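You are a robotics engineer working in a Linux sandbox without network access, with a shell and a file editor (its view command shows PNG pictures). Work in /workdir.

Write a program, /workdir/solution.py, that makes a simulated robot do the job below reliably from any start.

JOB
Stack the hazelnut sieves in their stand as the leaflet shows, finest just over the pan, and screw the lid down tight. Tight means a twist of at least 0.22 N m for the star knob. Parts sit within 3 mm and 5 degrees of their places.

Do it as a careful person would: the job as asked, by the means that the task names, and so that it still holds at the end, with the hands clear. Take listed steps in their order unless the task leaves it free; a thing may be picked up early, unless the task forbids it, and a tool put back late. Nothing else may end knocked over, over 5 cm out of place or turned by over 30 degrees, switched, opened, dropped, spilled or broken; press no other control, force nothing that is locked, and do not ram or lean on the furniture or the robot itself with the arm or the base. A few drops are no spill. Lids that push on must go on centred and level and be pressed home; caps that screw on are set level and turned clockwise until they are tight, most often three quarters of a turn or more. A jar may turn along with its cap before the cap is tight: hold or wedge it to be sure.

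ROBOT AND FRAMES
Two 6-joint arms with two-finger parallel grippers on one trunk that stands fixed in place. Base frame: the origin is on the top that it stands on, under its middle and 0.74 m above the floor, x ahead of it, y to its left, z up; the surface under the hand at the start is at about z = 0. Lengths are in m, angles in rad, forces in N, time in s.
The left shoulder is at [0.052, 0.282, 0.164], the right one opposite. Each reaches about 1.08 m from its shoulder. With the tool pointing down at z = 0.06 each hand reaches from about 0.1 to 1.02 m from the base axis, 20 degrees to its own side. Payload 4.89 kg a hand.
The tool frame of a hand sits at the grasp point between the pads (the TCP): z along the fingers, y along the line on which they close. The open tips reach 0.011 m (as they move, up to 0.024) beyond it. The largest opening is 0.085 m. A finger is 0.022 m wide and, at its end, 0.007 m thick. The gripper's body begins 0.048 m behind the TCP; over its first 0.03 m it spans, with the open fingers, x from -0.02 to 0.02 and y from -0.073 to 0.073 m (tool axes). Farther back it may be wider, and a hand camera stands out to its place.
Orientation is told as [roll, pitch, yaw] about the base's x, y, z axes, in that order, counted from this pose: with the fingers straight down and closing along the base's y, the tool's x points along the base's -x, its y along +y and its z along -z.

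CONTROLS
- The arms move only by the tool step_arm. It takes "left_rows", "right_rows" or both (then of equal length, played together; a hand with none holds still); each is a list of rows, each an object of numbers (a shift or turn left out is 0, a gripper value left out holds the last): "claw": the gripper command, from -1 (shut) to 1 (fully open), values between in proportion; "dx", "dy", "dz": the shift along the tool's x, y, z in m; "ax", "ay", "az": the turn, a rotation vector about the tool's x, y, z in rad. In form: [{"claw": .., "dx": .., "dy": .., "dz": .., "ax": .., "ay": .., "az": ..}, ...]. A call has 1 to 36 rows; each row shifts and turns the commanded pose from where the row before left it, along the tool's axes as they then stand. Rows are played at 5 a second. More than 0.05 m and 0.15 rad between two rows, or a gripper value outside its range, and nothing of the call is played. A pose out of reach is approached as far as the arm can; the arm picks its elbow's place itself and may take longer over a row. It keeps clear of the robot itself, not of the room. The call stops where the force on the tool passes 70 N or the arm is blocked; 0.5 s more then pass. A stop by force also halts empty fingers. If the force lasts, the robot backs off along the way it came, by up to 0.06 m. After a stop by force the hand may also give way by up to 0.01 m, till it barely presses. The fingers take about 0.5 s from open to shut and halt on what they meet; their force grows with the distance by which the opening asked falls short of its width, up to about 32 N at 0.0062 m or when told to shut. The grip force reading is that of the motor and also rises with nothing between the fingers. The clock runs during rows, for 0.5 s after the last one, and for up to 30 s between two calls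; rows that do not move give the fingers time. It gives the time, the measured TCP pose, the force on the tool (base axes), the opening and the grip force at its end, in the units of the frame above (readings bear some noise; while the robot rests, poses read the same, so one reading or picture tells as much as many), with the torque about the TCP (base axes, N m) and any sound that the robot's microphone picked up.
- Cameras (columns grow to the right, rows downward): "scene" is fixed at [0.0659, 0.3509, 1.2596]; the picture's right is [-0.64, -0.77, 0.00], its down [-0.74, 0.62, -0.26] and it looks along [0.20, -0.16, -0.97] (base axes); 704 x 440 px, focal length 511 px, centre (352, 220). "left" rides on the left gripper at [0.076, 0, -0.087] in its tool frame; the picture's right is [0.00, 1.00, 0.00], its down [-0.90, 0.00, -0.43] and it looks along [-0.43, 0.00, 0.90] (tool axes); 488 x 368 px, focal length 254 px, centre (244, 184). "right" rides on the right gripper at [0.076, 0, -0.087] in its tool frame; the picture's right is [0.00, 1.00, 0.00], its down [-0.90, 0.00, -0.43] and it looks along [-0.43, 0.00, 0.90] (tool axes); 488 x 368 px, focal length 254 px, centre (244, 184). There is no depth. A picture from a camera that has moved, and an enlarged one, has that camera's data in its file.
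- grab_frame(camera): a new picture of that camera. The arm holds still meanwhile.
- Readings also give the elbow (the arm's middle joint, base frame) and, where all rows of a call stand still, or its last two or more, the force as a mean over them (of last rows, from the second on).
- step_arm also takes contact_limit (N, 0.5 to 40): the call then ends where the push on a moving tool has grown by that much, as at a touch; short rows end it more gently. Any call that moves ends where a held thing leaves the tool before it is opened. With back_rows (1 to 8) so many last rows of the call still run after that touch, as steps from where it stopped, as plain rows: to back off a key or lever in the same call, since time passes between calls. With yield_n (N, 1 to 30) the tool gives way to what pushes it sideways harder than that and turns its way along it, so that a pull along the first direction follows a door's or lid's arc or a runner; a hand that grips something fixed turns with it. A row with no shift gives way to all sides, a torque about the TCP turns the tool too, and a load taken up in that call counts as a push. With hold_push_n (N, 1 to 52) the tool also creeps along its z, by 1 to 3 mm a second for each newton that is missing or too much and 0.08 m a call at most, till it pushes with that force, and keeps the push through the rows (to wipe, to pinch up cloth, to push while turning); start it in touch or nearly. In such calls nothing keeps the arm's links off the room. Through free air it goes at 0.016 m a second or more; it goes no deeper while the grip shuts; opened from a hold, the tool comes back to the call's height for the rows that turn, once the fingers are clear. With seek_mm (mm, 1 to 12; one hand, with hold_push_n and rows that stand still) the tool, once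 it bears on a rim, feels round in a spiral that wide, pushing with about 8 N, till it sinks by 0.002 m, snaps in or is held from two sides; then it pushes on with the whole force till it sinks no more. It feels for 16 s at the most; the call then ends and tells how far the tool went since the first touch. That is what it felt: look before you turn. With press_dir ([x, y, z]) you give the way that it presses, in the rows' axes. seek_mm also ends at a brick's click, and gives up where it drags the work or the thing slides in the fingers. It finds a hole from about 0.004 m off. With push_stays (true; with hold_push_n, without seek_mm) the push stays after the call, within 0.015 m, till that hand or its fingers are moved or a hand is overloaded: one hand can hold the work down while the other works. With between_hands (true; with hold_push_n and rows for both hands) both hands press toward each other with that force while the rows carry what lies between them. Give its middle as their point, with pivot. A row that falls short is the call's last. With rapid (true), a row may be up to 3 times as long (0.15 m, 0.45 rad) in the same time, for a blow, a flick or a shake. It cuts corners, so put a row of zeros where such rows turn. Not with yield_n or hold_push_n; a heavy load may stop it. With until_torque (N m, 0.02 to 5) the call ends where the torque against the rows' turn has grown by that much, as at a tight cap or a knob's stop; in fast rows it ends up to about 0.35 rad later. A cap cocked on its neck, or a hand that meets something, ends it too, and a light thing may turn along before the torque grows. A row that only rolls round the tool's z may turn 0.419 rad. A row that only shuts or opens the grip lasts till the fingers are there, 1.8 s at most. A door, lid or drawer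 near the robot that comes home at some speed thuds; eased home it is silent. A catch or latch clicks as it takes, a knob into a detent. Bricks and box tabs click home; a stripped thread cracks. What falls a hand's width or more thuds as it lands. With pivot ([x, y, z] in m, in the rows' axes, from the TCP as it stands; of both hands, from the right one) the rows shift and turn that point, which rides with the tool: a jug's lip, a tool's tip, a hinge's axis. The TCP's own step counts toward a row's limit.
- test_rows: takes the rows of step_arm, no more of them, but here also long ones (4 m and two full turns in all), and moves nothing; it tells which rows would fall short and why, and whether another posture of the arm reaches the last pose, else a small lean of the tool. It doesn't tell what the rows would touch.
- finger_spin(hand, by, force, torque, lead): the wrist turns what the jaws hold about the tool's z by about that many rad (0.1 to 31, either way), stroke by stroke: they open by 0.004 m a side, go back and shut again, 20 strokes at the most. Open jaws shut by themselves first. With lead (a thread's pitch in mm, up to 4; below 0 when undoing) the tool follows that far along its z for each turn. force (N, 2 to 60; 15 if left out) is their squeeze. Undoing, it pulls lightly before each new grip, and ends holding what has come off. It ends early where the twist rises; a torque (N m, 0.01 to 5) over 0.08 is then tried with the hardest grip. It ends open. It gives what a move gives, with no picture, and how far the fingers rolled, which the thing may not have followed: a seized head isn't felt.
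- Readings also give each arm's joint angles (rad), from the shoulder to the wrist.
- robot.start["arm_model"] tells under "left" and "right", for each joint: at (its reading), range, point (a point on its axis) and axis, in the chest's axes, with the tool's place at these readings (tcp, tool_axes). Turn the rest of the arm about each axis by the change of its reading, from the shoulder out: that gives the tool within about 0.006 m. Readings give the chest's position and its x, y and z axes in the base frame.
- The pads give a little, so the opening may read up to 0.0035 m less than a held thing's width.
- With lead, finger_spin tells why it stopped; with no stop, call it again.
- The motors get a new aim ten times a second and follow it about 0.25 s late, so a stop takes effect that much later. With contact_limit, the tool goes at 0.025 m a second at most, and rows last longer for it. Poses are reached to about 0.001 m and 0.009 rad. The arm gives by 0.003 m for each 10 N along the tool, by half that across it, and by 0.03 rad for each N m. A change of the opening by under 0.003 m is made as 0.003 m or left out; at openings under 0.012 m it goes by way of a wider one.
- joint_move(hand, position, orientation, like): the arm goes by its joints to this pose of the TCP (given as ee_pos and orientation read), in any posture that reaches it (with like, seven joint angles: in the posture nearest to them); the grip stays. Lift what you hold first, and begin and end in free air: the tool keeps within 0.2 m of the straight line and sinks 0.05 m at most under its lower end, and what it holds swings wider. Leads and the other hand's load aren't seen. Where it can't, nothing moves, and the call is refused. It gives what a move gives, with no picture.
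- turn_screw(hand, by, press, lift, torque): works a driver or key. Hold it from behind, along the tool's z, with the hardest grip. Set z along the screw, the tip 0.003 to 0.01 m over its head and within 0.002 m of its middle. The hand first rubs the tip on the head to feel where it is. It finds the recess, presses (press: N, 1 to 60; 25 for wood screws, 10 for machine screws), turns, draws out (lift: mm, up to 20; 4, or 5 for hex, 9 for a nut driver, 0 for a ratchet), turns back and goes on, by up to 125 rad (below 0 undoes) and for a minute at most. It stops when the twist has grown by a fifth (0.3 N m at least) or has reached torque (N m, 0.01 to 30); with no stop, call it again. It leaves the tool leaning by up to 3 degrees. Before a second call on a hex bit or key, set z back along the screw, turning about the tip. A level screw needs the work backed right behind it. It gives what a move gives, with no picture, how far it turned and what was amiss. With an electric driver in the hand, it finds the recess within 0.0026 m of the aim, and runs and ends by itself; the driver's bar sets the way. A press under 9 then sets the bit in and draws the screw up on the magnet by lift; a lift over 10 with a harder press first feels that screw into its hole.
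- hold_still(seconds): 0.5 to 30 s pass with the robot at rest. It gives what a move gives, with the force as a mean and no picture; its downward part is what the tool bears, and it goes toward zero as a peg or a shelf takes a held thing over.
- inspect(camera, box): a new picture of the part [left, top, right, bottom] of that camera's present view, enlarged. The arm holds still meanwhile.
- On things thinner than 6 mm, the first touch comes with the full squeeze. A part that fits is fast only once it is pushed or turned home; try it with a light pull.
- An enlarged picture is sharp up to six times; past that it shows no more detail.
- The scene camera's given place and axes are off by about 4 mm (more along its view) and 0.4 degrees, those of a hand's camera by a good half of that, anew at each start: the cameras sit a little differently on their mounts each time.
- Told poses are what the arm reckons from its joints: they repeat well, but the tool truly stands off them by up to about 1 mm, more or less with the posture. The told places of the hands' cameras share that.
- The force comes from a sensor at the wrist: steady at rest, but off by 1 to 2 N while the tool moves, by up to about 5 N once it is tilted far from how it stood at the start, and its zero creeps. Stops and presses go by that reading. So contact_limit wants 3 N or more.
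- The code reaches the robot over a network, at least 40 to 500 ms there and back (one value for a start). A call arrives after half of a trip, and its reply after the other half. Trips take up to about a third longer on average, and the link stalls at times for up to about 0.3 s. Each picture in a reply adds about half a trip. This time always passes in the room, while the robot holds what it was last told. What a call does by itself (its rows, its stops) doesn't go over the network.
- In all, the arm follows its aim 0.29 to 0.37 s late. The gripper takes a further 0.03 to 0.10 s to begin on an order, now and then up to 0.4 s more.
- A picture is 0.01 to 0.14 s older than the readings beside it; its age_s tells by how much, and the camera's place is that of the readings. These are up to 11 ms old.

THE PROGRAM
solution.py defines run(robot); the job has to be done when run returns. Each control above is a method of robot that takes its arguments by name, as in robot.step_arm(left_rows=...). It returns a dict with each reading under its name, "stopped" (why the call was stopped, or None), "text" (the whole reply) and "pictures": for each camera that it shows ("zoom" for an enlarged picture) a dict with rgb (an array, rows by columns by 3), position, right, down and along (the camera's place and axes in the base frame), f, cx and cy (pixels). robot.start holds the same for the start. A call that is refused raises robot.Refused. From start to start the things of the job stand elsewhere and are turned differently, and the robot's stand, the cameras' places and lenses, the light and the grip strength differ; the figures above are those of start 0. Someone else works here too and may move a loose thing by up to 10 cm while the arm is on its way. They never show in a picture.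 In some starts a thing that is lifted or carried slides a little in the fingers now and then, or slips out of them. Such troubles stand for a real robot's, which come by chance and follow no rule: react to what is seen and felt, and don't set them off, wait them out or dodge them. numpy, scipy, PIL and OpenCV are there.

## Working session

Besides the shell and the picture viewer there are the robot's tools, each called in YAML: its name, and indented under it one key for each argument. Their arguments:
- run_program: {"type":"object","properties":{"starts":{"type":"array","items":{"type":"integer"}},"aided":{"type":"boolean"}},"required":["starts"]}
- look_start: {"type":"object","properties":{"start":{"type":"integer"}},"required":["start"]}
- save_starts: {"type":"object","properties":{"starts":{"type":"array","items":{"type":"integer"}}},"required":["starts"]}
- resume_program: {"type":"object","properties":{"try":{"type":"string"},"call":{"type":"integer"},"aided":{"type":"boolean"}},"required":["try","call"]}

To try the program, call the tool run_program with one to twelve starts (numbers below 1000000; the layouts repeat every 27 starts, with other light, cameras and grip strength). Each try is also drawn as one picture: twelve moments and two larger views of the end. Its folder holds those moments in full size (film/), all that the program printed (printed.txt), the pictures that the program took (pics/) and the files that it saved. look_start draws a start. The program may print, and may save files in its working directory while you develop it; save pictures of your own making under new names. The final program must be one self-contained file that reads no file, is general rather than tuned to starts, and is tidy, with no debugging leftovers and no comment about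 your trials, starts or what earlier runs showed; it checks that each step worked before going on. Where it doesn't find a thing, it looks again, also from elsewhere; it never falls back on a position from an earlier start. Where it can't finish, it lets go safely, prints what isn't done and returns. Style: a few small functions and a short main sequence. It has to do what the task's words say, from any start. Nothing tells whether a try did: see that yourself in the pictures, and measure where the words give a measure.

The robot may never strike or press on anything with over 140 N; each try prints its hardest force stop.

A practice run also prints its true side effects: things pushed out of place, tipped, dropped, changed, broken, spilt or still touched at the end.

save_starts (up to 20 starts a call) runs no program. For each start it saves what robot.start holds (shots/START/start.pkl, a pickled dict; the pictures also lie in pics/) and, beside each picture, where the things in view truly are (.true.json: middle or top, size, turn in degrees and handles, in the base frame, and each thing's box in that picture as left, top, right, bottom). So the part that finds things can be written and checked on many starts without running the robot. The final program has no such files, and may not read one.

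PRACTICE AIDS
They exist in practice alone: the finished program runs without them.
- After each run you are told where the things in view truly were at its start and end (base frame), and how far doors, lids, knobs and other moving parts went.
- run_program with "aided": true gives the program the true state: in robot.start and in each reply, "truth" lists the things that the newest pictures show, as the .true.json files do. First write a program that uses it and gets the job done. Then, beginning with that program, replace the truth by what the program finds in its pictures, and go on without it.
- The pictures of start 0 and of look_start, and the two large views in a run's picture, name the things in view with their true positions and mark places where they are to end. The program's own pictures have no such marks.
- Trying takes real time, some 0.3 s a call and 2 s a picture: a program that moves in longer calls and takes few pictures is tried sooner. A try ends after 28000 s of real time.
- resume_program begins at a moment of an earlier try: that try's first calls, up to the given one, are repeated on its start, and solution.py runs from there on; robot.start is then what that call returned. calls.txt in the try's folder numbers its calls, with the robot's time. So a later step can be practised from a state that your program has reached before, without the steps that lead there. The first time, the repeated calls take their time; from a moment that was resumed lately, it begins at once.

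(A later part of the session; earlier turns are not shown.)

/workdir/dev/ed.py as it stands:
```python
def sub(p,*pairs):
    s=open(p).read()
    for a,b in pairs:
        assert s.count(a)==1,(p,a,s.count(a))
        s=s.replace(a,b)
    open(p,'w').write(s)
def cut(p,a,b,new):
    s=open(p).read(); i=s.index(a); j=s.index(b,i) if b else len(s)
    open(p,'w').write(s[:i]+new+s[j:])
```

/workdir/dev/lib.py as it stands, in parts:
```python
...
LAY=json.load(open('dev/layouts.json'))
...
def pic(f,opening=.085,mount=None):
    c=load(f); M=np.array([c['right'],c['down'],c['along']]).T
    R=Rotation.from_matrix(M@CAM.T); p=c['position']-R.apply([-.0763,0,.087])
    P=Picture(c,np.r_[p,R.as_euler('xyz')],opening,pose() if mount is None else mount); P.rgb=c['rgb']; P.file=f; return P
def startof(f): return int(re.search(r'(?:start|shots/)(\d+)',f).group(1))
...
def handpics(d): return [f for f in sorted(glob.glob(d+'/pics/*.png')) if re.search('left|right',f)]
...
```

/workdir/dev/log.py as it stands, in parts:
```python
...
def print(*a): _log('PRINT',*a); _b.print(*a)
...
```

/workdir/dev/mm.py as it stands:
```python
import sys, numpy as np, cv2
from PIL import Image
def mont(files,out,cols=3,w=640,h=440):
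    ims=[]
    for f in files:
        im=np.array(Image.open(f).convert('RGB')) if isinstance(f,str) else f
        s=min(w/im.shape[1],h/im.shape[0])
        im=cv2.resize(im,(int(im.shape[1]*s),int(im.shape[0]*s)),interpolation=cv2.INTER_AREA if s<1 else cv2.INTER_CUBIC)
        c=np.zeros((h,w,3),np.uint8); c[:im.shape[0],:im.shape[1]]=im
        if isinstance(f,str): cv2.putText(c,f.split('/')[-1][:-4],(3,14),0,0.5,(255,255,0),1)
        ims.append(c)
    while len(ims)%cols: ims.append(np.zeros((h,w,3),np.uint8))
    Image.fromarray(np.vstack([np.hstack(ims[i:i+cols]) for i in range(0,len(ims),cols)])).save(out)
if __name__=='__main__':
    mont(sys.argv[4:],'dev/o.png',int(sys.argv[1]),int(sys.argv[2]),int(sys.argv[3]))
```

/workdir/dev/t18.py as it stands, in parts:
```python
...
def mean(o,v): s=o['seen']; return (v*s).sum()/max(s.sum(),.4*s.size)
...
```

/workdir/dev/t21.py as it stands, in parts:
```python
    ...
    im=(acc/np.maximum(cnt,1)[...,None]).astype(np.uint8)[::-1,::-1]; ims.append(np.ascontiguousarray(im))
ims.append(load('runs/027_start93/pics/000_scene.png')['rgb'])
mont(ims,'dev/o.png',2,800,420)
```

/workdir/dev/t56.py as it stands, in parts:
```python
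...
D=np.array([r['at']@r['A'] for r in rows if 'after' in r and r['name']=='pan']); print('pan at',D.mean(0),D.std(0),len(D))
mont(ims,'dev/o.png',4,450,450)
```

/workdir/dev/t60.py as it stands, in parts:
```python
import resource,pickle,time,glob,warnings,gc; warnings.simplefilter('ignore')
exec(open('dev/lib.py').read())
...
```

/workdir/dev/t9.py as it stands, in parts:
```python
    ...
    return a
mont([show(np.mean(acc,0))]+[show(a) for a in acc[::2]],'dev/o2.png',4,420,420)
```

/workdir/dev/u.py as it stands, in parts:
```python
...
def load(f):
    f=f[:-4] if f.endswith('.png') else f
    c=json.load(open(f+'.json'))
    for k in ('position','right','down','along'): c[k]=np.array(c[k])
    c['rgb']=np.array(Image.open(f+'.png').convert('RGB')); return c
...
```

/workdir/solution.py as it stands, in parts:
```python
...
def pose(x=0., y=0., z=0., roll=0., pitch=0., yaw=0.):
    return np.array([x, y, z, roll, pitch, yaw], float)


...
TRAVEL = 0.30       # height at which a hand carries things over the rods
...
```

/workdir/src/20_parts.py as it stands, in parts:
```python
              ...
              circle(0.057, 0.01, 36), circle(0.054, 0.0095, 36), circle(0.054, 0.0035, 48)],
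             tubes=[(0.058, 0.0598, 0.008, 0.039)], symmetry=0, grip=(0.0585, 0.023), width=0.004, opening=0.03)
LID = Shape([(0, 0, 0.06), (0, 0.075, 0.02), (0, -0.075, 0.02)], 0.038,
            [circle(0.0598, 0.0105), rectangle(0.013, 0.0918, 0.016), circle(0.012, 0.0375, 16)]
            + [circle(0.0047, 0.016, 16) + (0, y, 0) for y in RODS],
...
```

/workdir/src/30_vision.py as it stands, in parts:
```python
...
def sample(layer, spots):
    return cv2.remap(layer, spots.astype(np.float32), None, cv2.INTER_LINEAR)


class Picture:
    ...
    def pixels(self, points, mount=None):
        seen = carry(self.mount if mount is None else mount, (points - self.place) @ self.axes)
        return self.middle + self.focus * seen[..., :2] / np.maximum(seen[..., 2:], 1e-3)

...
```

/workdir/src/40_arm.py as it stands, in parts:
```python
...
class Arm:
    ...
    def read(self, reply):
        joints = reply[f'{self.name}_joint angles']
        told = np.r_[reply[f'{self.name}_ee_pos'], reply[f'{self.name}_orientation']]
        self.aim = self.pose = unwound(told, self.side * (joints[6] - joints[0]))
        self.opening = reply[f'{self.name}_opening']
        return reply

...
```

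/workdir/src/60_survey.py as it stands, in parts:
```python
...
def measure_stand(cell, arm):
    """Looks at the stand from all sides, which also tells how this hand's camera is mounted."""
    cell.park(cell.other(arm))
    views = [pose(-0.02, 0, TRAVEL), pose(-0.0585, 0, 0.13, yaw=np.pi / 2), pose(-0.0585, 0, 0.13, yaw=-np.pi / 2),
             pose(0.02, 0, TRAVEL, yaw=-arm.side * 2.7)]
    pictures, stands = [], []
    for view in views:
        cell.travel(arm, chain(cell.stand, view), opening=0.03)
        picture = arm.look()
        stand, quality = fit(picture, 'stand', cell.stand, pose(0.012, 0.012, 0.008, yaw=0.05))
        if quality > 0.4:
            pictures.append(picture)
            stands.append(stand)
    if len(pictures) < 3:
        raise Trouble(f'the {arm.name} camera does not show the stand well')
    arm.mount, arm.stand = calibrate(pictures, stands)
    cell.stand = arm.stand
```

View /workdir/runs/050_start1001/film.png

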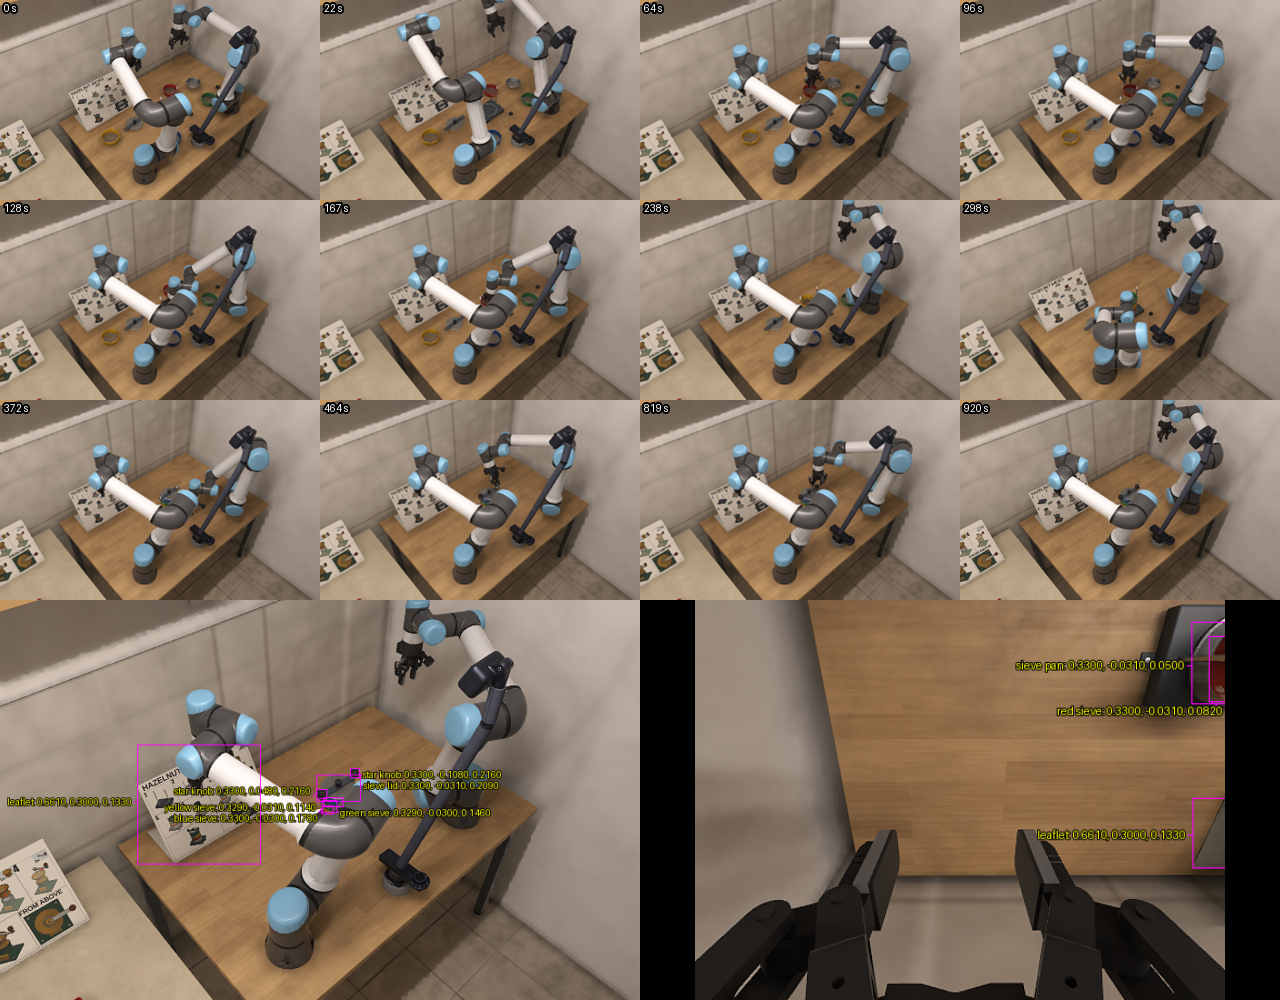

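```bash
cd /workdir && cat > dev/t61.py <<'E'
import warnings; warnings.simplefilter('ignore')
exec(open('dev/lib.py').read())
runs={}
for d in sorted(glob.glob('runs/046_*')+glob.glob('runs/049_*')+glob.glob('runs/050_*')): runs[startof(d)%27]=d
ims=[]
for k in sorted(runs):
    t=[t for t in LAY[str(k)] if t['name']=='leaflet'][0]; c=np.array(t['centre'])
    best=None
    for f in handpics(runs[k])[:40]:
        p=pic(f)
        corners=c+np.array([[.065,.19,.125],[.065,-.19,.125],[-.085,-.19,-.125],[-.085,.19,-.125]])
        uv=p.pixels(corners); 
        G=np.array([corners[0]+a*(corners[1]-corners[0])+b*(corners[3]-corners[0]) for a in np.linspace(0,1,9) for b in np.linspace(0,1,9)])
        s=sample(p.free,p.pixels(G)[None]).mean()
        area=cv2.contourArea(uv.clip(-1e4,1e4).astype(np.float32)); sc=s**6*min(area,60000)
        if best is None or sc>best[0]: best=(sc,p,uv)
    _,p,uv=best
    H=cv2.getPerspectiveTransform(uv.astype(np.float32),np.float32([[20,15],[380,15],[380,275],[20,275]]))
    im=cv2.warpPerspective(p.rgb,H,(400,290),flags=cv2.INTER_CUBIC); cv2.putText(im,str(k),(3,16),0,.6,(255,255,0),2); ims.append(im)
mont(ims[:15],'dev/o.png',5,400,290); mont(ims[15:],'dev/o2.png',4,400,290)
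E
python3 dev/t61.py
```

```text
Traceback (most recent call last):
  File "/workdir/dev/t61.py", line 7, in <module>
    t=[t for t in LAY[str(k)] if t['name']=='leaflet'][0]; c=np.array(t['centre'])
      ~~~~~~~~~~~~~~~~~~~~~~~~~~~~~~~~~~~~~~~~~~~~~~~~^^^
IndexError: list index out of range
```

```bash
cd /workdir && python3 - <<'E'
import json
L=json.load(open('dev/layouts.json'))
for k in sorted(L,key=int): print(k,[(t['centre'],t.get('size'),t.get('yaw')) for t in L[k] if t['name']=='leaflet'])
E
```

```text
0 [([0.703, 0.456, 0.133], [0.42, 0.193, 0.265], -92.0)]
1 [([0.7, 0.217, 0.133], [0.42, 0.193, 0.265], -93.0)]
2 [([0.661, 0.3, 0.133], [0.42, 0.193, 0.265], -91.0)]
3 []
4 [([0.659, 0.494, 0.133], [0.42, 0.193, 0.265], -86.0)]
5 [([0.7, 0.496, 0.133], [0.42, 0.193, 0.265], -93.0)]
6 []
7 []
8 [([0.71, 0.265, 0.133], [0.42, 0.193, 0.265], -90.0)]
9 [([0.687, 0.333, 0.133], [0.42, 0.193, 0.265], -91.0)]
10 []
11 [([0.688, 0.179, 0.133], [0.42, 0.193, 0.265], -92.0)]
12 [([0.668, 0.401, 0.133], [0.42, 0.193, 0.265], -91.0)]
13 [([0.645, 0.344, 0.133], [0.42, 0.193, 0.265], -88.0)]
14 [([0.651, 0.397, 0.133], [0.42, 0.193, 0.265], -94.0)]
15 [([0.691, 0.296, 0.133], [0.42, 0.193, 0.265], -90.0)]
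16 [([0.661, 0.252, 0.133], [0.42, 0.193, 0.265], -90.0)]
17 [([0.7, 0.324, 0.133], [0.42, 0.193, 0.265], -94.0)]
18 [([0.652, 0.346, 0.133], [0.42, 0.193, 0.265], -90.0)]
19 [([0.706, 0.293, 0.133], [0.42, 0.193, 0.265], -88.0)]
20 [([0.712, 0.353, 0.133], [0.42, 0.193, 0.265], -89.0)]
21 [([0.705, 0.39, 0.133], [0.42, 0.193, 0.265], -93.0)]
22 [([0.707, 0.483, 0.133], [0.42, 0.193, 0.265], -91.0)]
23 []
24 [([0.694, 0.199, 0.133], [0.42, 0.193, 0.265], -94.0)]
25 [([0.648, 0.298, 0.133], [0.42, 0.193, 0.265], -94.0)]
26 [([0.622, 0.564, 0.133], [0.42, 0.193, 0.265], -91.0)]
```

```bash
cd /workdir && cat > dev/t61.py <<'E'
import warnings; warnings.simplefilter('ignore')
exec(open('dev/lib.py').read())
runs={}
for d in sorted(glob.glob('runs/046_*')+glob.glob('runs/049_*')+glob.glob('runs/050_*')): runs[startof(d)%27]=d
ims=[]; rest=[]
for k in sorted(runs):
    t=[t for t in LAY[str(k)] if t['name']=='leaflet']
    if not t: rest+=[runs[k]+'/pics/000_scene.png']; continue
    c=np.array(t[0]['centre']); best=None
    for f in handpics(runs[k])[:40]:
        p=pic(f)
        corners=c+np.array([[.095,.21,.13],[.095,-.21,.13],[-.095,-.21,-.13],[-.095,.21,-.13]])
        uv=p.pixels(corners); 
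        G=np.array([corners[0]+a*(corners[1]-corners[0])+b*(corners[3]-corners[0]) for a in np.linspace(0,1,9) for b in np.linspace(0,1,9)])
        s=sample(p.free,p.pixels(G)[None]).mean()
        area=cv2.contourArea(uv.clip(-1e4,1e4).astype(np.float32)); sc=s**6*min(area,60000)
        if best is None or sc>best[0]: best=(sc,p,uv)
    _,p,uv=best
    H=cv2.getPerspectiveTransform(uv.astype(np.float32),np.float32([[10,10],[390,10],[390,280],[10,280]]))
    im=cv2.warpPerspective(p.rgb,H,(400,290),flags=cv2.INTER_CUBIC); cv2.putText(im,str(k),(3,16),0,.6,(255,255,0),2); ims.append(im)
mont(ims[:12],'dev/o.png',4,400,290); mont(ims[12:],'dev/o2.png',4,400,290); mont(rest,'dev/o3.png',2,704,440); print(rest)
E
python3 dev/t61.py
```

```text
['runs/050_start1002/pics/000_scene.png', 'runs/050_start1005/pics/000_scene.png', 'runs/050_start1006/pics/000_scene.png', 'runs/050_start226/pics/000_scene.png', 'runs/049_start212/pics/000_scene.png']
```

View /workdir/dev/o.png

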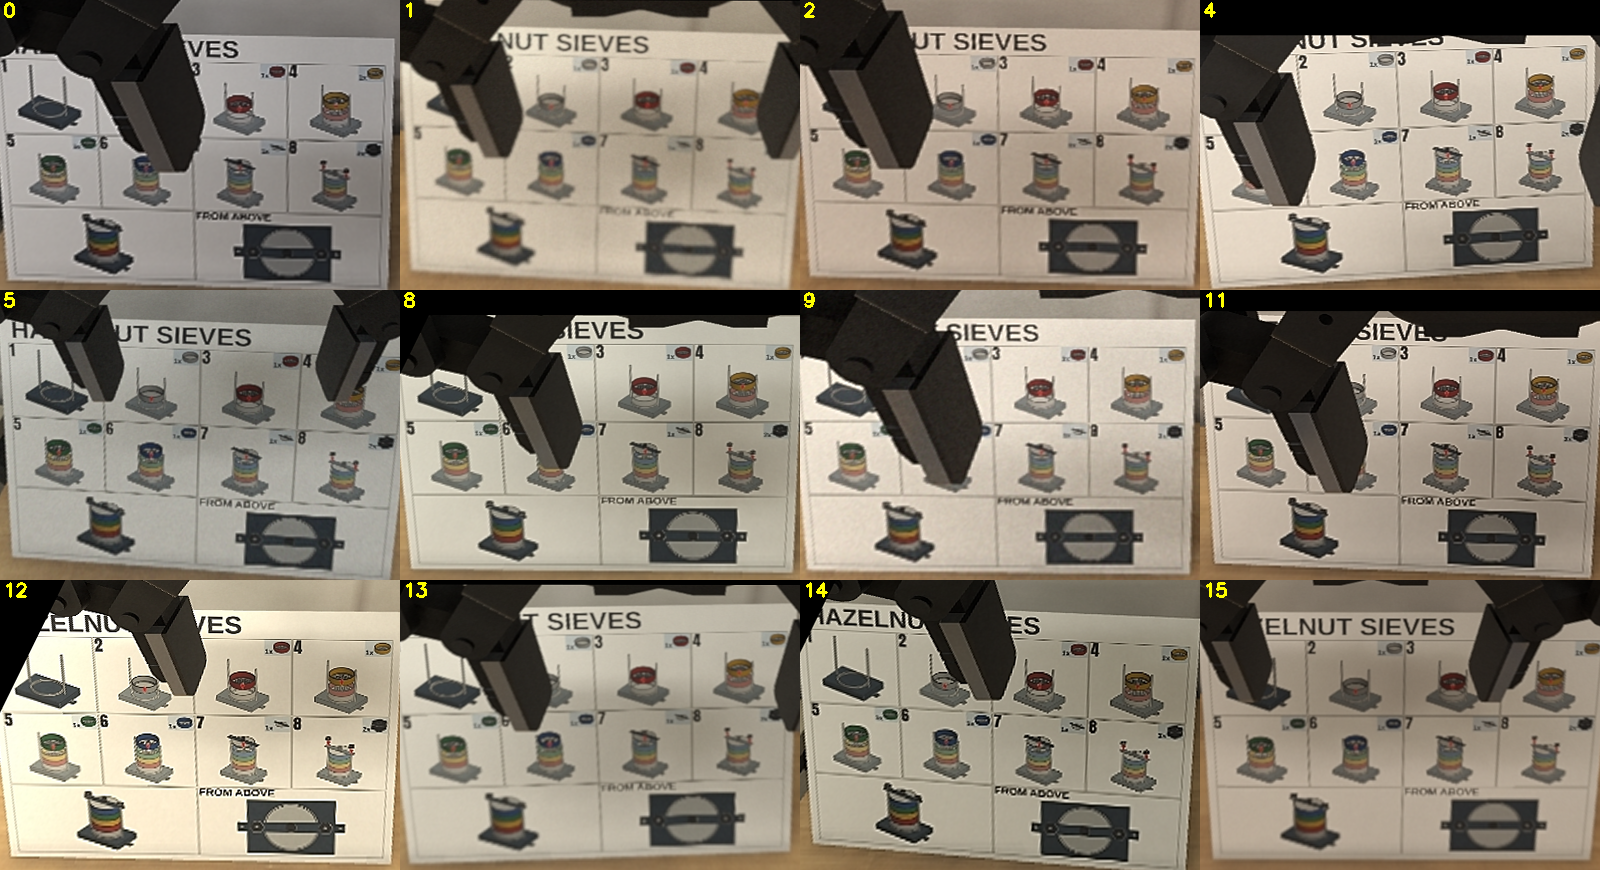

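View /workdir/dev/o2.png

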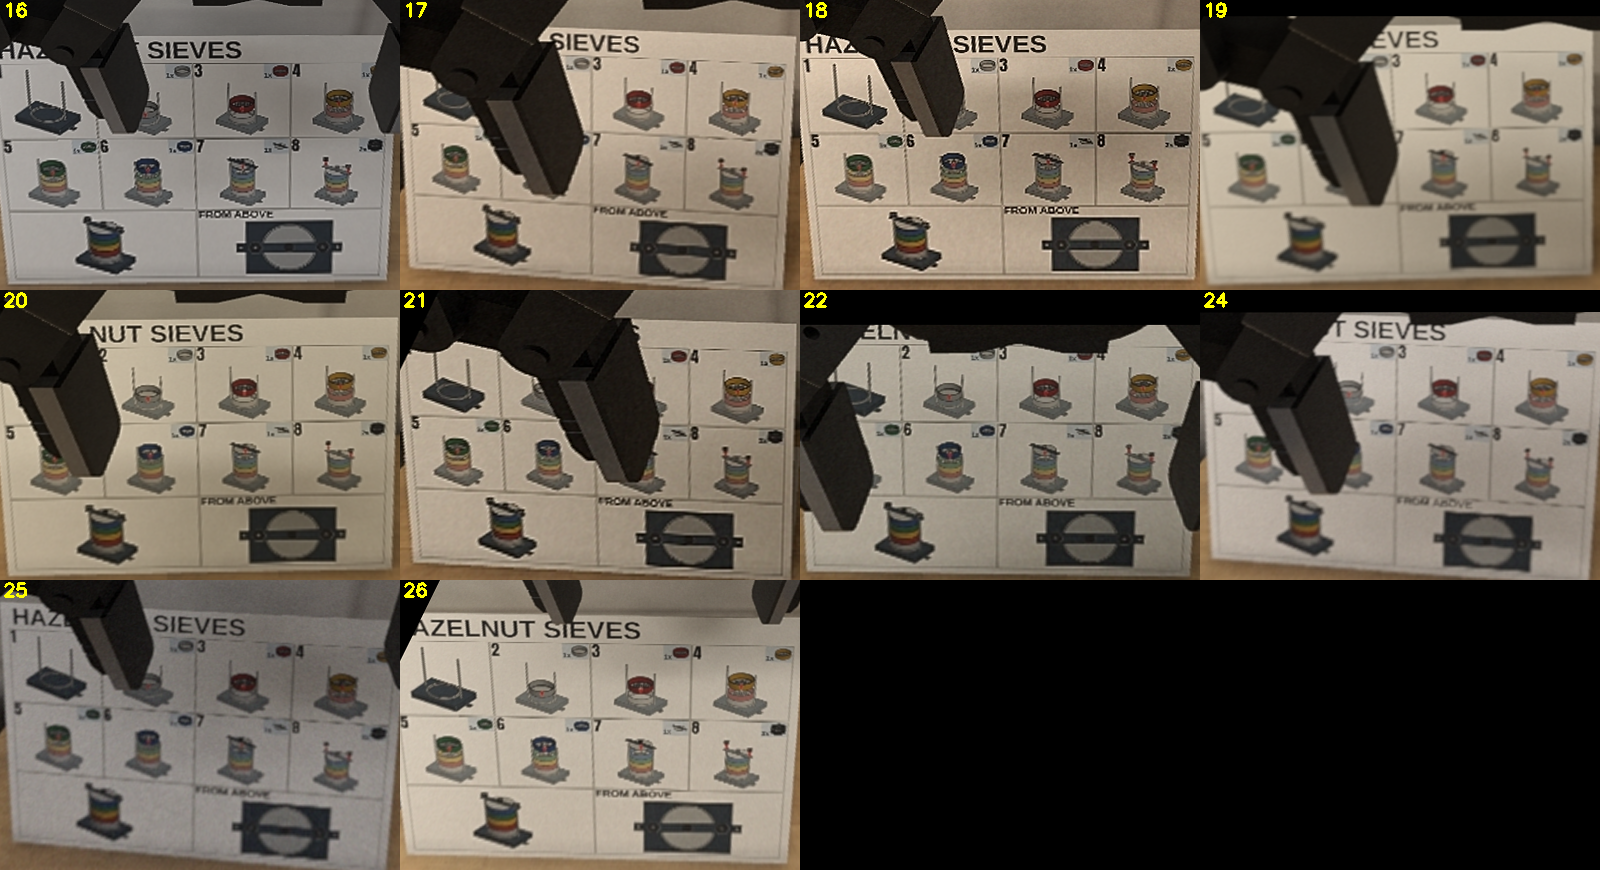

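View /workdir/dev/o3.png

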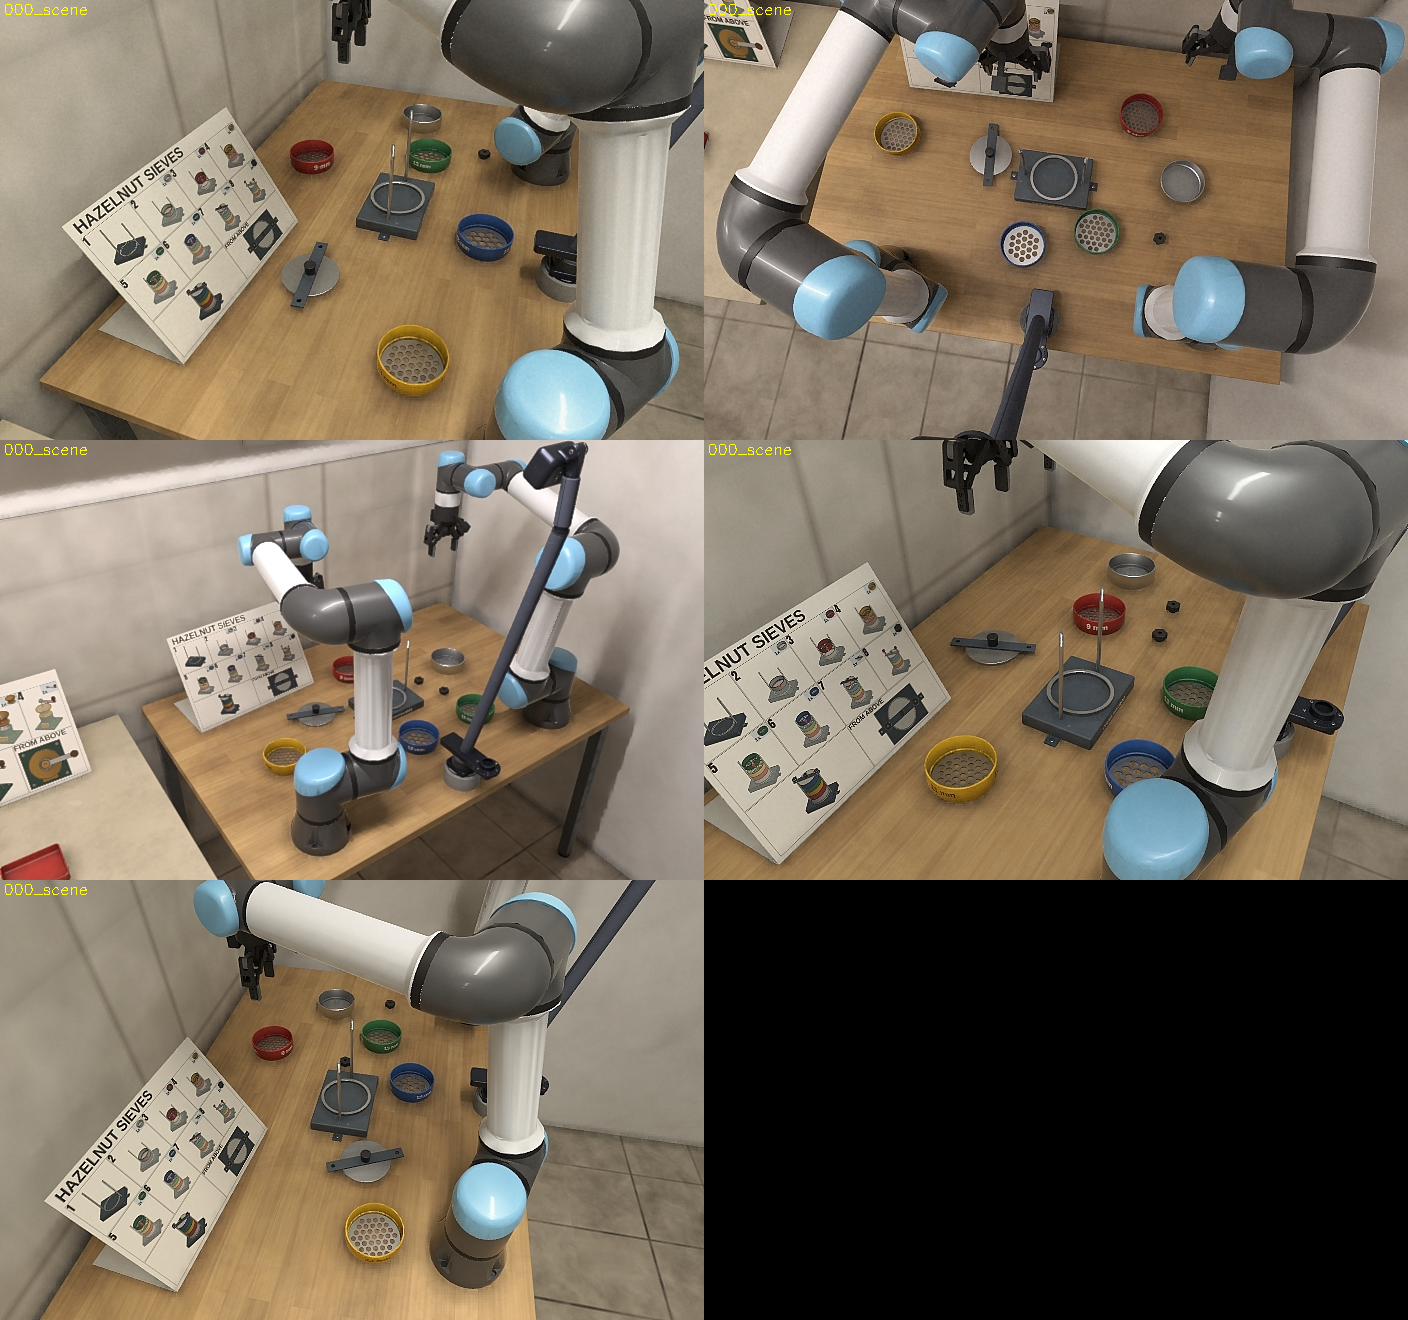

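```bash
cd /workdir && cat > /tmp/e.py <<'E'
exec(open('dev/ed.py').read())
sub('src/60_survey.py',("""    views = [pose(-0.02, 0, TRAVEL), pose(-0.0585, 0, 0.13, yaw=np.pi / 2), pose(-0.0585, 0, 0.13, yaw=-np.pi / 2),
             pose(0.02, 0, TRAVEL, yaw=-arm.side * 2.7)]
""","""    views = [pose(-0.02, 0, TRAVEL), pose(-0.0585, 0, 0.13, yaw=np.pi / 2),
             pose(-0.0585, 0, 0.13, yaw=-np.pi / 2), pose(0.02, 0, TRAVEL, yaw=-arm.side * 2.7)]
"""))
E
python3 /tmp/e.py; cat src/*.py | python3 -c "import sys; open('solution.py','w').write(sys.stdin.read().rstrip()+'\n')"; python3 -m py_compile solution.py && wc solution.py; awk 'length>110{print FILENAME": "FNR": "length}' solution.py
python3 - <<'E'
import ast,re,collections
s=open('/workdir/solution.py').read(); t=ast.parse(s)
names=collections.Counter(re.findall(r'\w+',s))
defs=[n for n in ast.walk(t) if isinstance(n,(ast.FunctionDef,ast.ClassDef))]
print('unused',[d.name for d in defs if names[d.name]<2])
print('unused const',[x.id for n in t.body if isinstance(n,ast.Assign) for tg in n.targets for x in ast.walk(tg) if isinstance(x,ast.Name) and names[x.id]<2])
print('longest',sorted(((d.end_lineno-d.lineno+1,d.name) for d in defs if isinstance(d,ast.FunctionDef)),reverse=True)[:6],len(defs))
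E
grep -n -i -E "open\(|pickle|truth|debug|trial|earlier|sleep|todo" solution.py; grep -n "print(" solution.py; tail -32 solution.py
```

```text
 1074  6155 49502 solution.py
solution.py: 143: 112
unused ['run']
unused const []
longest [(31, 'limbs'), (24, 'fit'), (23, 'clearance'), (22, 'route'), (22, 'put'), (22, 'note_parts')] 107
1001:            print(f'Trouble at step {step}: {trouble}.')
1057:        print(f'The hands may not be clear: {trouble}.')
1069:        print('The sieves are stacked and the lid is tight.')
1072:        print(f'Not done: {trouble}. Not in the stand: {left_out}. The lid is not known to be tight.')
        if not seated(KNOB, examine(arm, 'knob', seat, pose(0.004, 0.004, 0.009, yaw=0.6)), seat):
            raise Trouble('a knob is tight but does not seem to be down on the lid')


# ---------------------------------------------------------------- the job

def withdraw(cell):
    """Puts down whatever is still held and takes the hands away."""
    try:
        if cell.missing():
            draw_back(cell)
        for arm in cell.arms:
            cell.park(arm)
    except Trouble as trouble:
        print(f'The hands may not be clear: {trouble}.')


def run(robot):
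    cell = Cell(robot)
    try:
        search(cell)
        for arm in cell.arms:
            measure_stand(cell, arm)
        stack(cell)
        screw_down(cell)
        check_knobs(cell)
        print('The sieves are stacked and the lid is tight.')
    except Trouble as trouble:
        left_out = ', '.join(cell.missing()) or 'nothing'
        print(f'Not done: {trouble}. Not in the stand: {left_out}. The lid is not known to be tight.')
    if cell.stand is not None:
        withdraw(cell)
```

```bash
cd /workdir && cat > /tmp/e.py <<'E'
exec(open('dev/ed.py').read())
sub('src/20_parts.py',("""             tubes=[(0.058, 0.0598, 0.008, 0.039)], symmetry=0, grip=(0.0585, 0.023), width=0.004, opening=0.03)
""","""             tubes=[(0.058, 0.0598, 0.008, 0.039)],
             symmetry=0, grip=(0.0585, 0.023), width=0.004, opening=0.03)
"""))
E
python3 /tmp/e.py; cat > dev/final.sh <<'E'
cd /workdir; cat src/*.py | python3 -c "import sys; open('solution.py','w').write(sys.stdin.read().rstrip()+'\n')"; python3 -m py_compile solution.py && md5sum solution.py
E
sh dev/final.sh
```

```text
69b0acdb3931c66aafe9b572c54b71d5  solution.py
```

run_program:
  starts: [2000,2001,2002,2003,2004,2005,2006,2007,2008,2009,2010,2011]

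```text
start 2000: the program ran to its end; ended at 822 s after 295 calls; force stops 0; side effects: none; picture: runs/051_start2000/film.png
truly, at the start (base frame, m): sieve pan middle [0.411, -0.39, 0.02], turned -28.0 degrees; red sieve middle [0.476, -0.195, 0.02], turned 134.0 degrees; yellow sieve middle [0.411, 0.426, 0.02], turned -166.0 degrees; green sieve middle [0.206, -0.349, 0.02], turned 62.0 degrees; blue sieve middle [0.13, 0.121, 0.02], turned 144.0 degrees; sieve lid middle [0.409, 0.221, 0.019], turned 94.0 degrees; star knob middle [0.204, -0.142, 0.01], turned 22.0 degrees; star knob middle [0.26, -0.519, 0.01], turned -146.0 degrees; leaflet middle [0.661, 0.3, 0.133], turned -91.0 degrees
truly, at the end (base frame, m): sieve pan middle [0.329, -0.03, 0.05], turned 48.0 degrees; red sieve middle [0.33, -0.03, 0.082], turned -165.0 degrees; yellow sieve middle [0.33, -0.029, 0.114], turned -134.0 degrees; green sieve middle [0.33, -0.029, 0.146], turned 168.0 degrees; blue sieve middle [0.33, -0.029, 0.178], turned 175.0 degrees; sieve lid middle [0.33, -0.03, 0.209], turned 90.0 degrees; star knob middle [0.33, 0.048, 0.216], turned 10.0 degrees; star knob middle [0.33, -0.108, 0.216], turned -134.0 degrees; leaflet middle [0.661, 0.3, 0.133], turned -91.0 degrees
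The sieves are stacked and the lid is tight.

start 2001: the program ran to its end; ended at 991 s after 362 calls; force stops 0; side effects: none; picture: runs/051_start2001/film.png
truly, at the start (base frame, m): sieve pan middle [0.417, -0.563, 0.02], turned -7.0 degrees; red sieve middle [0.651, -0.251, 0.02], turned 111.0 degrees; yellow sieve middle [0.242, 0.289, 0.02], turned -94.0 degrees; green sieve middle [0.352, -0.361, 0.02], turned -68.0 degrees; blue sieve middle [0.166, -0.07, 0.02], turned 12.0 degrees; sieve lid middle [0.488, 0.149, 0.019], turned -83.0 degrees; star knob middle [0.21, -0.432, 0.01], turned 55.0 degrees; star knob middle [0.166, -0.53, 0.01], turned -38.0 degrees
truly, at the end (base frame, m): sieve pan middle [0.38, -0.13, 0.05], turned 99.0 degrees; red sieve middle [0.379, -0.13, 0.082], turned 156.0 degrees; yellow sieve middle [0.379, -0.13, 0.114], turned 160.0 degrees; green sieve middle [0.379, -0.13, 0.146], turned -145.0 degrees; blue sieve middle [0.379, -0.13, 0.178], turned 11.0 degrees; sieve lid middle [0.379, -0.13, 0.209], turned 90.0 degrees; star knob middle [0.38, -0.052, 0.216], turned 44.0 degrees; star knob middle [0.38, -0.208, 0.216], turned 158.0 degrees; leaflet middle [0.695, 0.2, 0.133], turned -94.0 degrees
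Trouble at step 6: it does not go down on its seat.
The sieves are stacked and the lid is tight.

start 2002: the program ran to its end; ended at 820 s after 293 calls; force stops 0; side effects: none; picture: runs/051_start2002/film.png
truly, at the start (base frame, m): sieve pan middle [0.524, -0.065, 0.02], turned -103.0 degrees; red sieve middle [0.271, -0.292, 0.02], turned 70.0 degrees; yellow sieve middle [0.406, 0.683, 0.02], turned -153.0 degrees; green sieve middle [0.235, -0.048, 0.02], turned -81.0 degrees; blue sieve middle [0.573, 0.119, 0.02], turned 53.0 degrees; sieve lid middle [0.392, 0.41, 0.019], turned 162.0 degrees; star knob middle [0.266, 0.186, 0.01], turned 15.0 degrees; star knob middle [0.441, -0.207, 0.01], turned -50.0 degrees; leaflet middle [0.659, 0.494, 0.133], turned -86.0 degrees
truly, at the end (base frame, m): sieve pan middle [0.38, 0.17, 0.05], turned -59.0 degrees; red sieve middle [0.38, 0.17, 0.082], turned 56.0 degrees; yellow sieve middle [0.38, 0.171, 0.114], turned 88.0 degrees; green sieve middle [0.38, 0.171, 0.146], turned -127.0 degrees; blue sieve middle [0.38, 0.171, 0.178], turned 23.0 degrees; sieve lid middle [0.38, 0.17, 0.209], turned 90.0 degrees; star knob middle [0.38, 0.248, 0.216], turned -80.0 degrees; star knob middle [0.38, 0.092, 0.216], turned -30.0 degrees; leaflet middle [0.659, 0.494, 0.133], turned -86.0 degrees
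The sieves are stacked and the lid is tight.

start 2003: the program ran to its end; ended at 835 s after 293 calls; force stops 0; side effects: none; picture: runs/051_start2003/film.png
truly, at the start (base frame, m): sieve pan middle [0.378, -0.38, 0.02], turned -10.0 degrees; red sieve middle [0.601, 0.048, 0.02], turned 161.0 degrees; yellow sieve middle [0.369, 0.521, 0.02], turned -143.0 degrees; green sieve middle [0.233, -0.06, 0.02], turned 123.0 degrees; blue sieve middle [0.174, 0.167, 0.02], turned -80.0 degrees; sieve lid middle [0.484, 0.315, 0.019], turned -72.0 degrees; star knob middle [0.371, -0.103, 0.01], turned 49.0 degrees; star knob middle [0.42, -0.255, 0.01], turned 78.0 degrees; leaflet middle [0.7, 0.496, 0.133], turned -93.0 degrees
truly, at the end (base frame, m): sieve pan middle [0.38, 0.12, 0.05], turned 65.0 degrees; red sieve middle [0.38, 0.121, 0.082], turned -138.0 degrees; yellow sieve middle [0.381, 0.12, 0.114], turned 112.0 degrees; green sieve middle [0.381, 0.121, 0.146], turned 62.0 degrees; blue sieve middle [0.38, 0.121, 0.178], turned -79.0 degrees; sieve lid middle [0.381, 0.12, 0.209], turned -90.0 degrees; star knob middle [0.38, 0.198, 0.216], turned 66.0 degrees; star knob middle [0.38, 0.042, 0.216], turned 89.0 degrees; leaflet middle [0.7, 0.496, 0.133], turned -93.0 degrees
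The sieves are stacked and the lid is tight.

start 2004: the program ran to its end; ended at 946 s after 293 calls; force stops 0; side effects: none; picture: runs/051_start2004/film.png
truly, at the start (base frame, m): sieve pan middle [0.421, -0.326, 0.02], turned 4.0 degrees; red sieve middle [0.601, -0.195, 0.02], turned -99.0 degrees; yellow sieve middle [0.446, 0.473, 0.02], turned 147.0 degrees; green sieve middle [0.251, -0.114, 0.02], turned 29.0 degrees; blue sieve middle [0.188, 0.074, 0.02], turned -118.0 degrees; sieve lid middle [0.428, 0.207, 0.019], turned -175.0 degrees; star knob middle [0.171, -0.369, 0.01], turned -125.0 degrees; star knob middle [0.259, -0.286, 0.01], turned -11.0 degrees; leaflet middle [0.703, 0.271, 0.133], turned -88.0 degrees
truly, at the end (base frame, m): sieve pan middle [0.38, 0.02, 0.05], turned 80.0 degrees; red sieve middle [0.38, 0.021, 0.082], turned -39.0 degrees; yellow sieve middle [0.38, 0.021, 0.114], turned 55.0 degrees; green sieve middle [0.38, 0.021, 0.146], turned 90.0 degrees; blue sieve middle [0.38, 0.021, 0.178], turned -132.0 degrees; sieve lid middle [0.38, 0.021, 0.209], turned -90.0 degrees; star knob middle [0.38, 0.098, 0.216], turned 172.0 degrees; star knob middle [0.38, -0.058, 0.216], turned -65.0 degrees
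The sieves are stacked and the lid is tight.

start 2005: the program ran to its end; ended at 941 s after 353 calls; force stops 0; side effects: none; picture: runs/051_start2005/film.png
truly, at the start (base frame, m): sieve pan middle [0.445, -0.354, 0.02], turned -173.0 degrees; red sieve middle [0.598, -0.039, 0.02], turned -135.0 degrees; yellow sieve middle [0.334, 0.367, 0.02], turned 180.0 degrees; green sieve middle [0.187, -0.233, 0.02], turned 85.0 degrees; blue sieve middle [0.185, 0.0, 0.02], turned -138.0 degrees; sieve lid middle [0.466, 0.181, 0.019], turned -110.0 degrees; star knob middle [0.419, -0.201, 0.01], turned 8.0 degrees; star knob middle [0.326, -0.23, 0.01], turned 98.0 degrees
truly, at the end (base frame, m): sieve pan middle [0.379, -0.03, 0.05], turned -97.0 degrees; red sieve middle [0.379, -0.029, 0.082], turned -105.0 degrees; yellow sieve middle [0.379, -0.029, 0.114], turned -72.0 degrees; green sieve middle [0.379, -0.03, 0.146], turned 145.0 degrees; blue sieve middle [0.379, -0.03, 0.178], turned -138.0 degrees; sieve lid middle [0.379, -0.03, 0.209], turned -90.0 degrees; star knob middle [0.38, 0.048, 0.216], turned -65.0 degrees; star knob middle [0.38, -0.108, 0.216], turned 110.0 degrees; leaflet middle [0.699, 0.31, 0.133], turned -86.0 degrees
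Trouble at step 3: it does not go down on its seat.
The sieves are stacked and the lid is tight.

start 2006: the program ran to its end; ended at 975 s after 321 calls; force stops 0; side effects: none; picture: runs/051_start2006/film.png
truly, at the start (base frame, m): sieve pan middle [0.569, -0.348, 0.02], turned 8.0 degrees; red sieve middle [0.566, -0.096, 0.02], turned 106.0 degrees; yellow sieve middle [0.314, 0.412, 0.02], turned -18.0 degrees; green sieve middle [0.145, -0.067, 0.02], turned 11.0 degrees; blue sieve middle [0.17, 0.161, 0.02], turned -164.0 degrees; sieve lid middle [0.513, 0.181, 0.019], turned -93.0 degrees; star knob middle [0.475, -0.234, 0.01], turned 145.0 degrees; star knob middle [0.384, -0.449, 0.01], turned -66.0 degrees; leaflet middle [0.71, 0.265, 0.133], turned -90.0 degrees
truly, at the end (base frame, m): sieve pan middle [0.379, -0.03, 0.05], turned 84.0 degrees; red sieve middle [0.379, -0.03, 0.082], turned 166.0 degrees; yellow sieve middle [0.379, -0.03, 0.114], turned -153.0 degrees; green sieve middle [0.379, -0.03, 0.146], turned 27.0 degrees; blue sieve middle [0.379, -0.029, 0.178], turned 122.0 degrees; sieve lid middle [0.379, -0.029, 0.209], turned -90.0 degrees; star knob middle [0.38, -0.108, 0.216], turned 121.0 degrees; star knob middle [0.38, 0.048, 0.216], turned -53.0 degrees
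Trouble at step 4: it is not where it was.
The sieves are stacked and the lid is tight.

start 2007: the program ran to its end; ended at 840 s after 297 calls; force stops 0; side effects: none; picture: runs/051_start2007/film.png
truly, at the start (base frame, m): sieve pan middle [0.478, -0.265, 0.02], turned -153.0 degrees; red sieve middle [0.574, -0.018, 0.02], turned -48.0 degrees; yellow sieve middle [0.272, 0.35, 0.02], turned 44.0 degrees; green sieve middle [0.181, -0.17, 0.02], turned 57.0 degrees; blue sieve middle [0.202, 0.133, 0.02], turned 116.0 degrees; sieve lid middle [0.465, 0.247, 0.019], turned -79.0 degrees; star knob middle [0.334, -0.257, 0.01], turned -15.0 degrees; leaflet middle [0.687, 0.333, 0.133], turned -91.0 degrees
truly, at the end (base frame, m): sieve pan middle [0.379, 0.02, 0.05], turned -93.0 degrees; red sieve middle [0.38, 0.02, 0.082], turned 27.0 degrees; yellow sieve middle [0.38, 0.02, 0.114], turned -47.0 degrees; green sieve middle [0.379, 0.02, 0.146], turned 101.0 degrees; blue sieve middle [0.38, 0.02, 0.178], turned 130.0 degrees; sieve lid middle [0.38, 0.02, 0.209], turned -90.0 degrees; star knob middle [0.38, 0.098, 0.216], turned 8.0 degrees; star knob middle [0.38, -0.058, 0.216], turned 74.0 degrees; leaflet middle [0.687, 0.333, 0.133], turned -91.0 degrees
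The sieves are stacked and the lid is tight.

start 2008: the program ran to its end; ended at 917 s after 329 calls; force stops 0; side effects: none; picture: runs/051_start2008/film.png
truly, at the start (base frame, m): sieve pan middle [0.433, -0.421, 0.02], turned -100.0 degrees; red sieve middle [0.421, -0.205, 0.02], turned -159.0 degrees; yellow sieve middle [0.423, 0.325, 0.02], turned -177.0 degrees; green sieve middle [0.143, -0.045, 0.02], turned 37.0 degrees; blue sieve middle [0.155, 0.19, 0.02], turned 129.0 degrees; sieve lid middle [0.574, 0.003, 0.019], turned -159.0 degrees; star knob middle [0.273, -0.204, 0.01], turned -38.0 degrees; star knob middle [0.286, -0.327, 0.01], turned 40.0 degrees; leaflet middle [0.655, 0.387, 0.133], turned -90.0 degrees
truly, at the end (base frame, m): sieve pan middle [0.33, 0.07, 0.05], turned -11.0 degrees; red sieve middle [0.33, 0.07, 0.082], turned -95.0 degrees; yellow sieve middle [0.33, 0.07, 0.114], turned -131.0 degrees; green sieve middle [0.33, 0.07, 0.146], turned 10.0 degrees; blue sieve middle [0.329, 0.07, 0.178], turned 82.0 degrees; sieve lid middle [0.329, 0.07, 0.209], turned 90.0 degrees; star knob middle [0.33, 0.148, 0.216], turned -61.0 degrees; star knob middle [0.33, -0.008, 0.216], turned 17.0 degrees; leaflet middle [0.655, 0.387, 0.133], turned -90.0 degrees
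Trouble at step 6: it has slipped out of the fingers.
The sieves are stacked and the lid is tight.

start 2009: the program ran to its end; ended at 857 s after 295 calls; force stops 0; side effects: none; picture: runs/051_start2009/film.png
truly, at the start (base frame, m): sieve pan middle [0.508, -0.457, 0.02], turned -154.0 degrees; red sieve middle [0.529, -0.162, 0.02], turned -180.0 degrees; yellow sieve middle [0.296, 0.444, 0.02], turned -149.0 degrees; green sieve middle [0.247, -0.289, 0.02], turned 86.0 degrees; blue sieve middle [0.197, 0.073, 0.02], turned 78.0 degrees; sieve lid middle [0.482, 0.171, 0.019], turned -73.0 degrees; star knob middle [0.372, -0.306, 0.01], turned -91.0 degrees; star knob middle [0.489, -0.328, 0.01], turned -163.0 degrees
truly, at the end (base frame, m): sieve pan middle [0.38, -0.03, 0.05], turned -64.0 degrees; red sieve middle [0.381, -0.03, 0.082], turned -139.0 degrees; yellow sieve middle [0.381, -0.03, 0.114], turned -131.0 degrees; green sieve middle [0.381, -0.03, 0.146], turned -153.0 degrees; blue sieve middle [0.381, -0.03, 0.178], turned 77.0 degrees; sieve lid middle [0.38, -0.029, 0.209], turned -90.0 degrees; star knob middle [0.38, 0.048, 0.216], turned -97.0 degrees; star knob middle [0.38, -0.108, 0.216], turned -174.0 degrees
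The sieves are stacked and the lid is tight.

start 2010: the program ran to its end; ended at 1043 s after 366 calls; force stops 0; side effects: none; picture: runs/051_start2010/film.png
truly, at the start (base frame, m): sieve pan middle [0.393, -0.216, 0.02], turned 97.0 degrees; red sieve middle [0.581, -0.114, 0.02], turned -73.0 degrees; yellow sieve middle [0.232, 0.401, 0.02], turned 176.0 degrees; green sieve middle [0.208, 0.055, 0.02], turned -105.0 degrees; blue sieve middle [0.22, 0.227, 0.02], turned -117.0 degrees; sieve lid middle [0.434, 0.234, 0.019], turned 120.0 degrees; star knob middle [0.543, -0.321, 0.01], turned -127.0 degrees; star knob middle [0.141, -0.231, 0.01], turned -168.0 degrees; leaflet middle [0.667, 0.402, 0.133], turned -91.0 degrees
truly, at the end (base frame, m): sieve pan middle [0.38, 0.07, 0.05], turned 132.0 degrees; red sieve middle [0.38, 0.07, 0.082], turned -122.0 degrees; yellow sieve middle [0.38, 0.07, 0.114], turned 39.0 degrees; green sieve middle [0.38, 0.07, 0.146], turned -146.0 degrees; blue sieve middle [0.38, 0.07, 0.178], turned -178.0 degrees; sieve lid middle [0.38, 0.07, 0.209], turned -90.0 degrees; star knob middle [0.38, -0.008, 0.216], turned -123.0 degrees; star knob middle [0.38, 0.148, 0.216], turned 114.0 degrees; leaflet middle [0.667, 0.402, 0.133], turned -91.0 degrees
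Trouble at step 2: it is not where it was.
Trouble at step 2: it has slipped out of the fingers.
The sieves are stacked and the lid is tight.

start 2011: the program ran to its end; ended at 804 s after 293 calls; force stops 0; side effects: none; picture: runs/051_start2011/film.png
truly, at the start (base frame, m): sieve pan middle [0.504, -0.392, 0.02], turned -72.0 degrees; red sieve middle [0.5, -0.046, 0.02], turned 47.0 degrees; yellow sieve middle [0.34, 0.486, 0.02], turned 83.0 degrees; green sieve middle [0.144, -0.024, 0.02], turned 96.0 degrees; blue sieve middle [0.193, 0.203, 0.02], turned -124.0 degrees; sieve lid middle [0.436, 0.226, 0.019], turned 73.0 degrees; star knob middle [0.055, -0.223, 0.01], turned 27.0 degrees; star knob middle [0.343, -0.221, 0.01], turned 49.0 degrees; leaflet middle [0.645, 0.344, 0.133], turned -88.0 degrees
truly, at the end (base frame, m): sieve pan middle [0.331, 0.02, 0.05], turned 0.0 degrees; red sieve middle [0.331, 0.02, 0.082], turned 123.0 degrees; yellow sieve middle [0.331, 0.021, 0.114], turned -22.0 degrees; green sieve middle [0.331, 0.02, 0.146], turned 53.0 degrees; blue sieve middle [0.33, 0.02, 0.178], turned 176.0 degrees; sieve lid middle [0.33, 0.021, 0.209], turned 90.0 degrees; star knob middle [0.33, -0.058, 0.216], turned -57.0 degrees; star knob middle [0.33, 0.098, 0.216], turned 68.0 degrees; leaflet middle [0.645, 0.344, 0.133], turned -88.0 degrees
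The sieves are stacked and the lid is tight.
```

```bash
cd /workdir && md5sum solution.py runs/051_start2000/solution.py && ls runs | tail -13 && ls runs/051_start2000 runs/051_start2000/film && grep -n -i "finger_spin" runs/051_start2000/calls.txt | cut -c1-420; echo; cat runs/051_start2001/printed.txt; sed -n 1,4p runs/051_start2000/calls.txt | cut -c1-300
```

```text
69b0acdb3931c66aafe9b572c54b71d5  solution.py
69b0acdb3931c66aafe9b572c54b71d5  runs/051_start2000/solution.py
050_start244
051_start2000
051_start2001
051_start2002
051_start2003
051_start2004
051_start2005
051_start2006
051_start2007
051_start2008
051_start2009
051_start2010
051_start2011
runs/051_start2000:
calls.txt
film
film.png
pics
printed.txt
solution.py

runs/051_start2000/film:
00_0s.png
01_26s.png
02_52s.png
03_82s.png
04_116s.png
05_150s.png
06_203s.png
07_254s.png
08_320s.png
09_451s.png
10_685s.png
11_822s.png
241:241 450.7 s finger_spin
245:245 512.3 s finger_spin
249:249 574.8 s finger_spin
253:253 637.4 s finger_spin
257:257 663.1 s finger_spin
261:261 684.9 s finger_spin
265:265 707.5 s finger_spin
269:269 729.0 s finger_spin
273:273 751.8 s finger_spin
277:277 774.6 s finger_spin
281:281 794.3 s finger_spin
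285:285 810.8 s finger_spin

Trouble at step 6: it does not go down on its seat.
The sieves are stacked and the lid is tight.
1 0.1 s test_rows
2 1.8 s step_arm
3 2.0 s grab_frame
4 2.2 s test_rows
```

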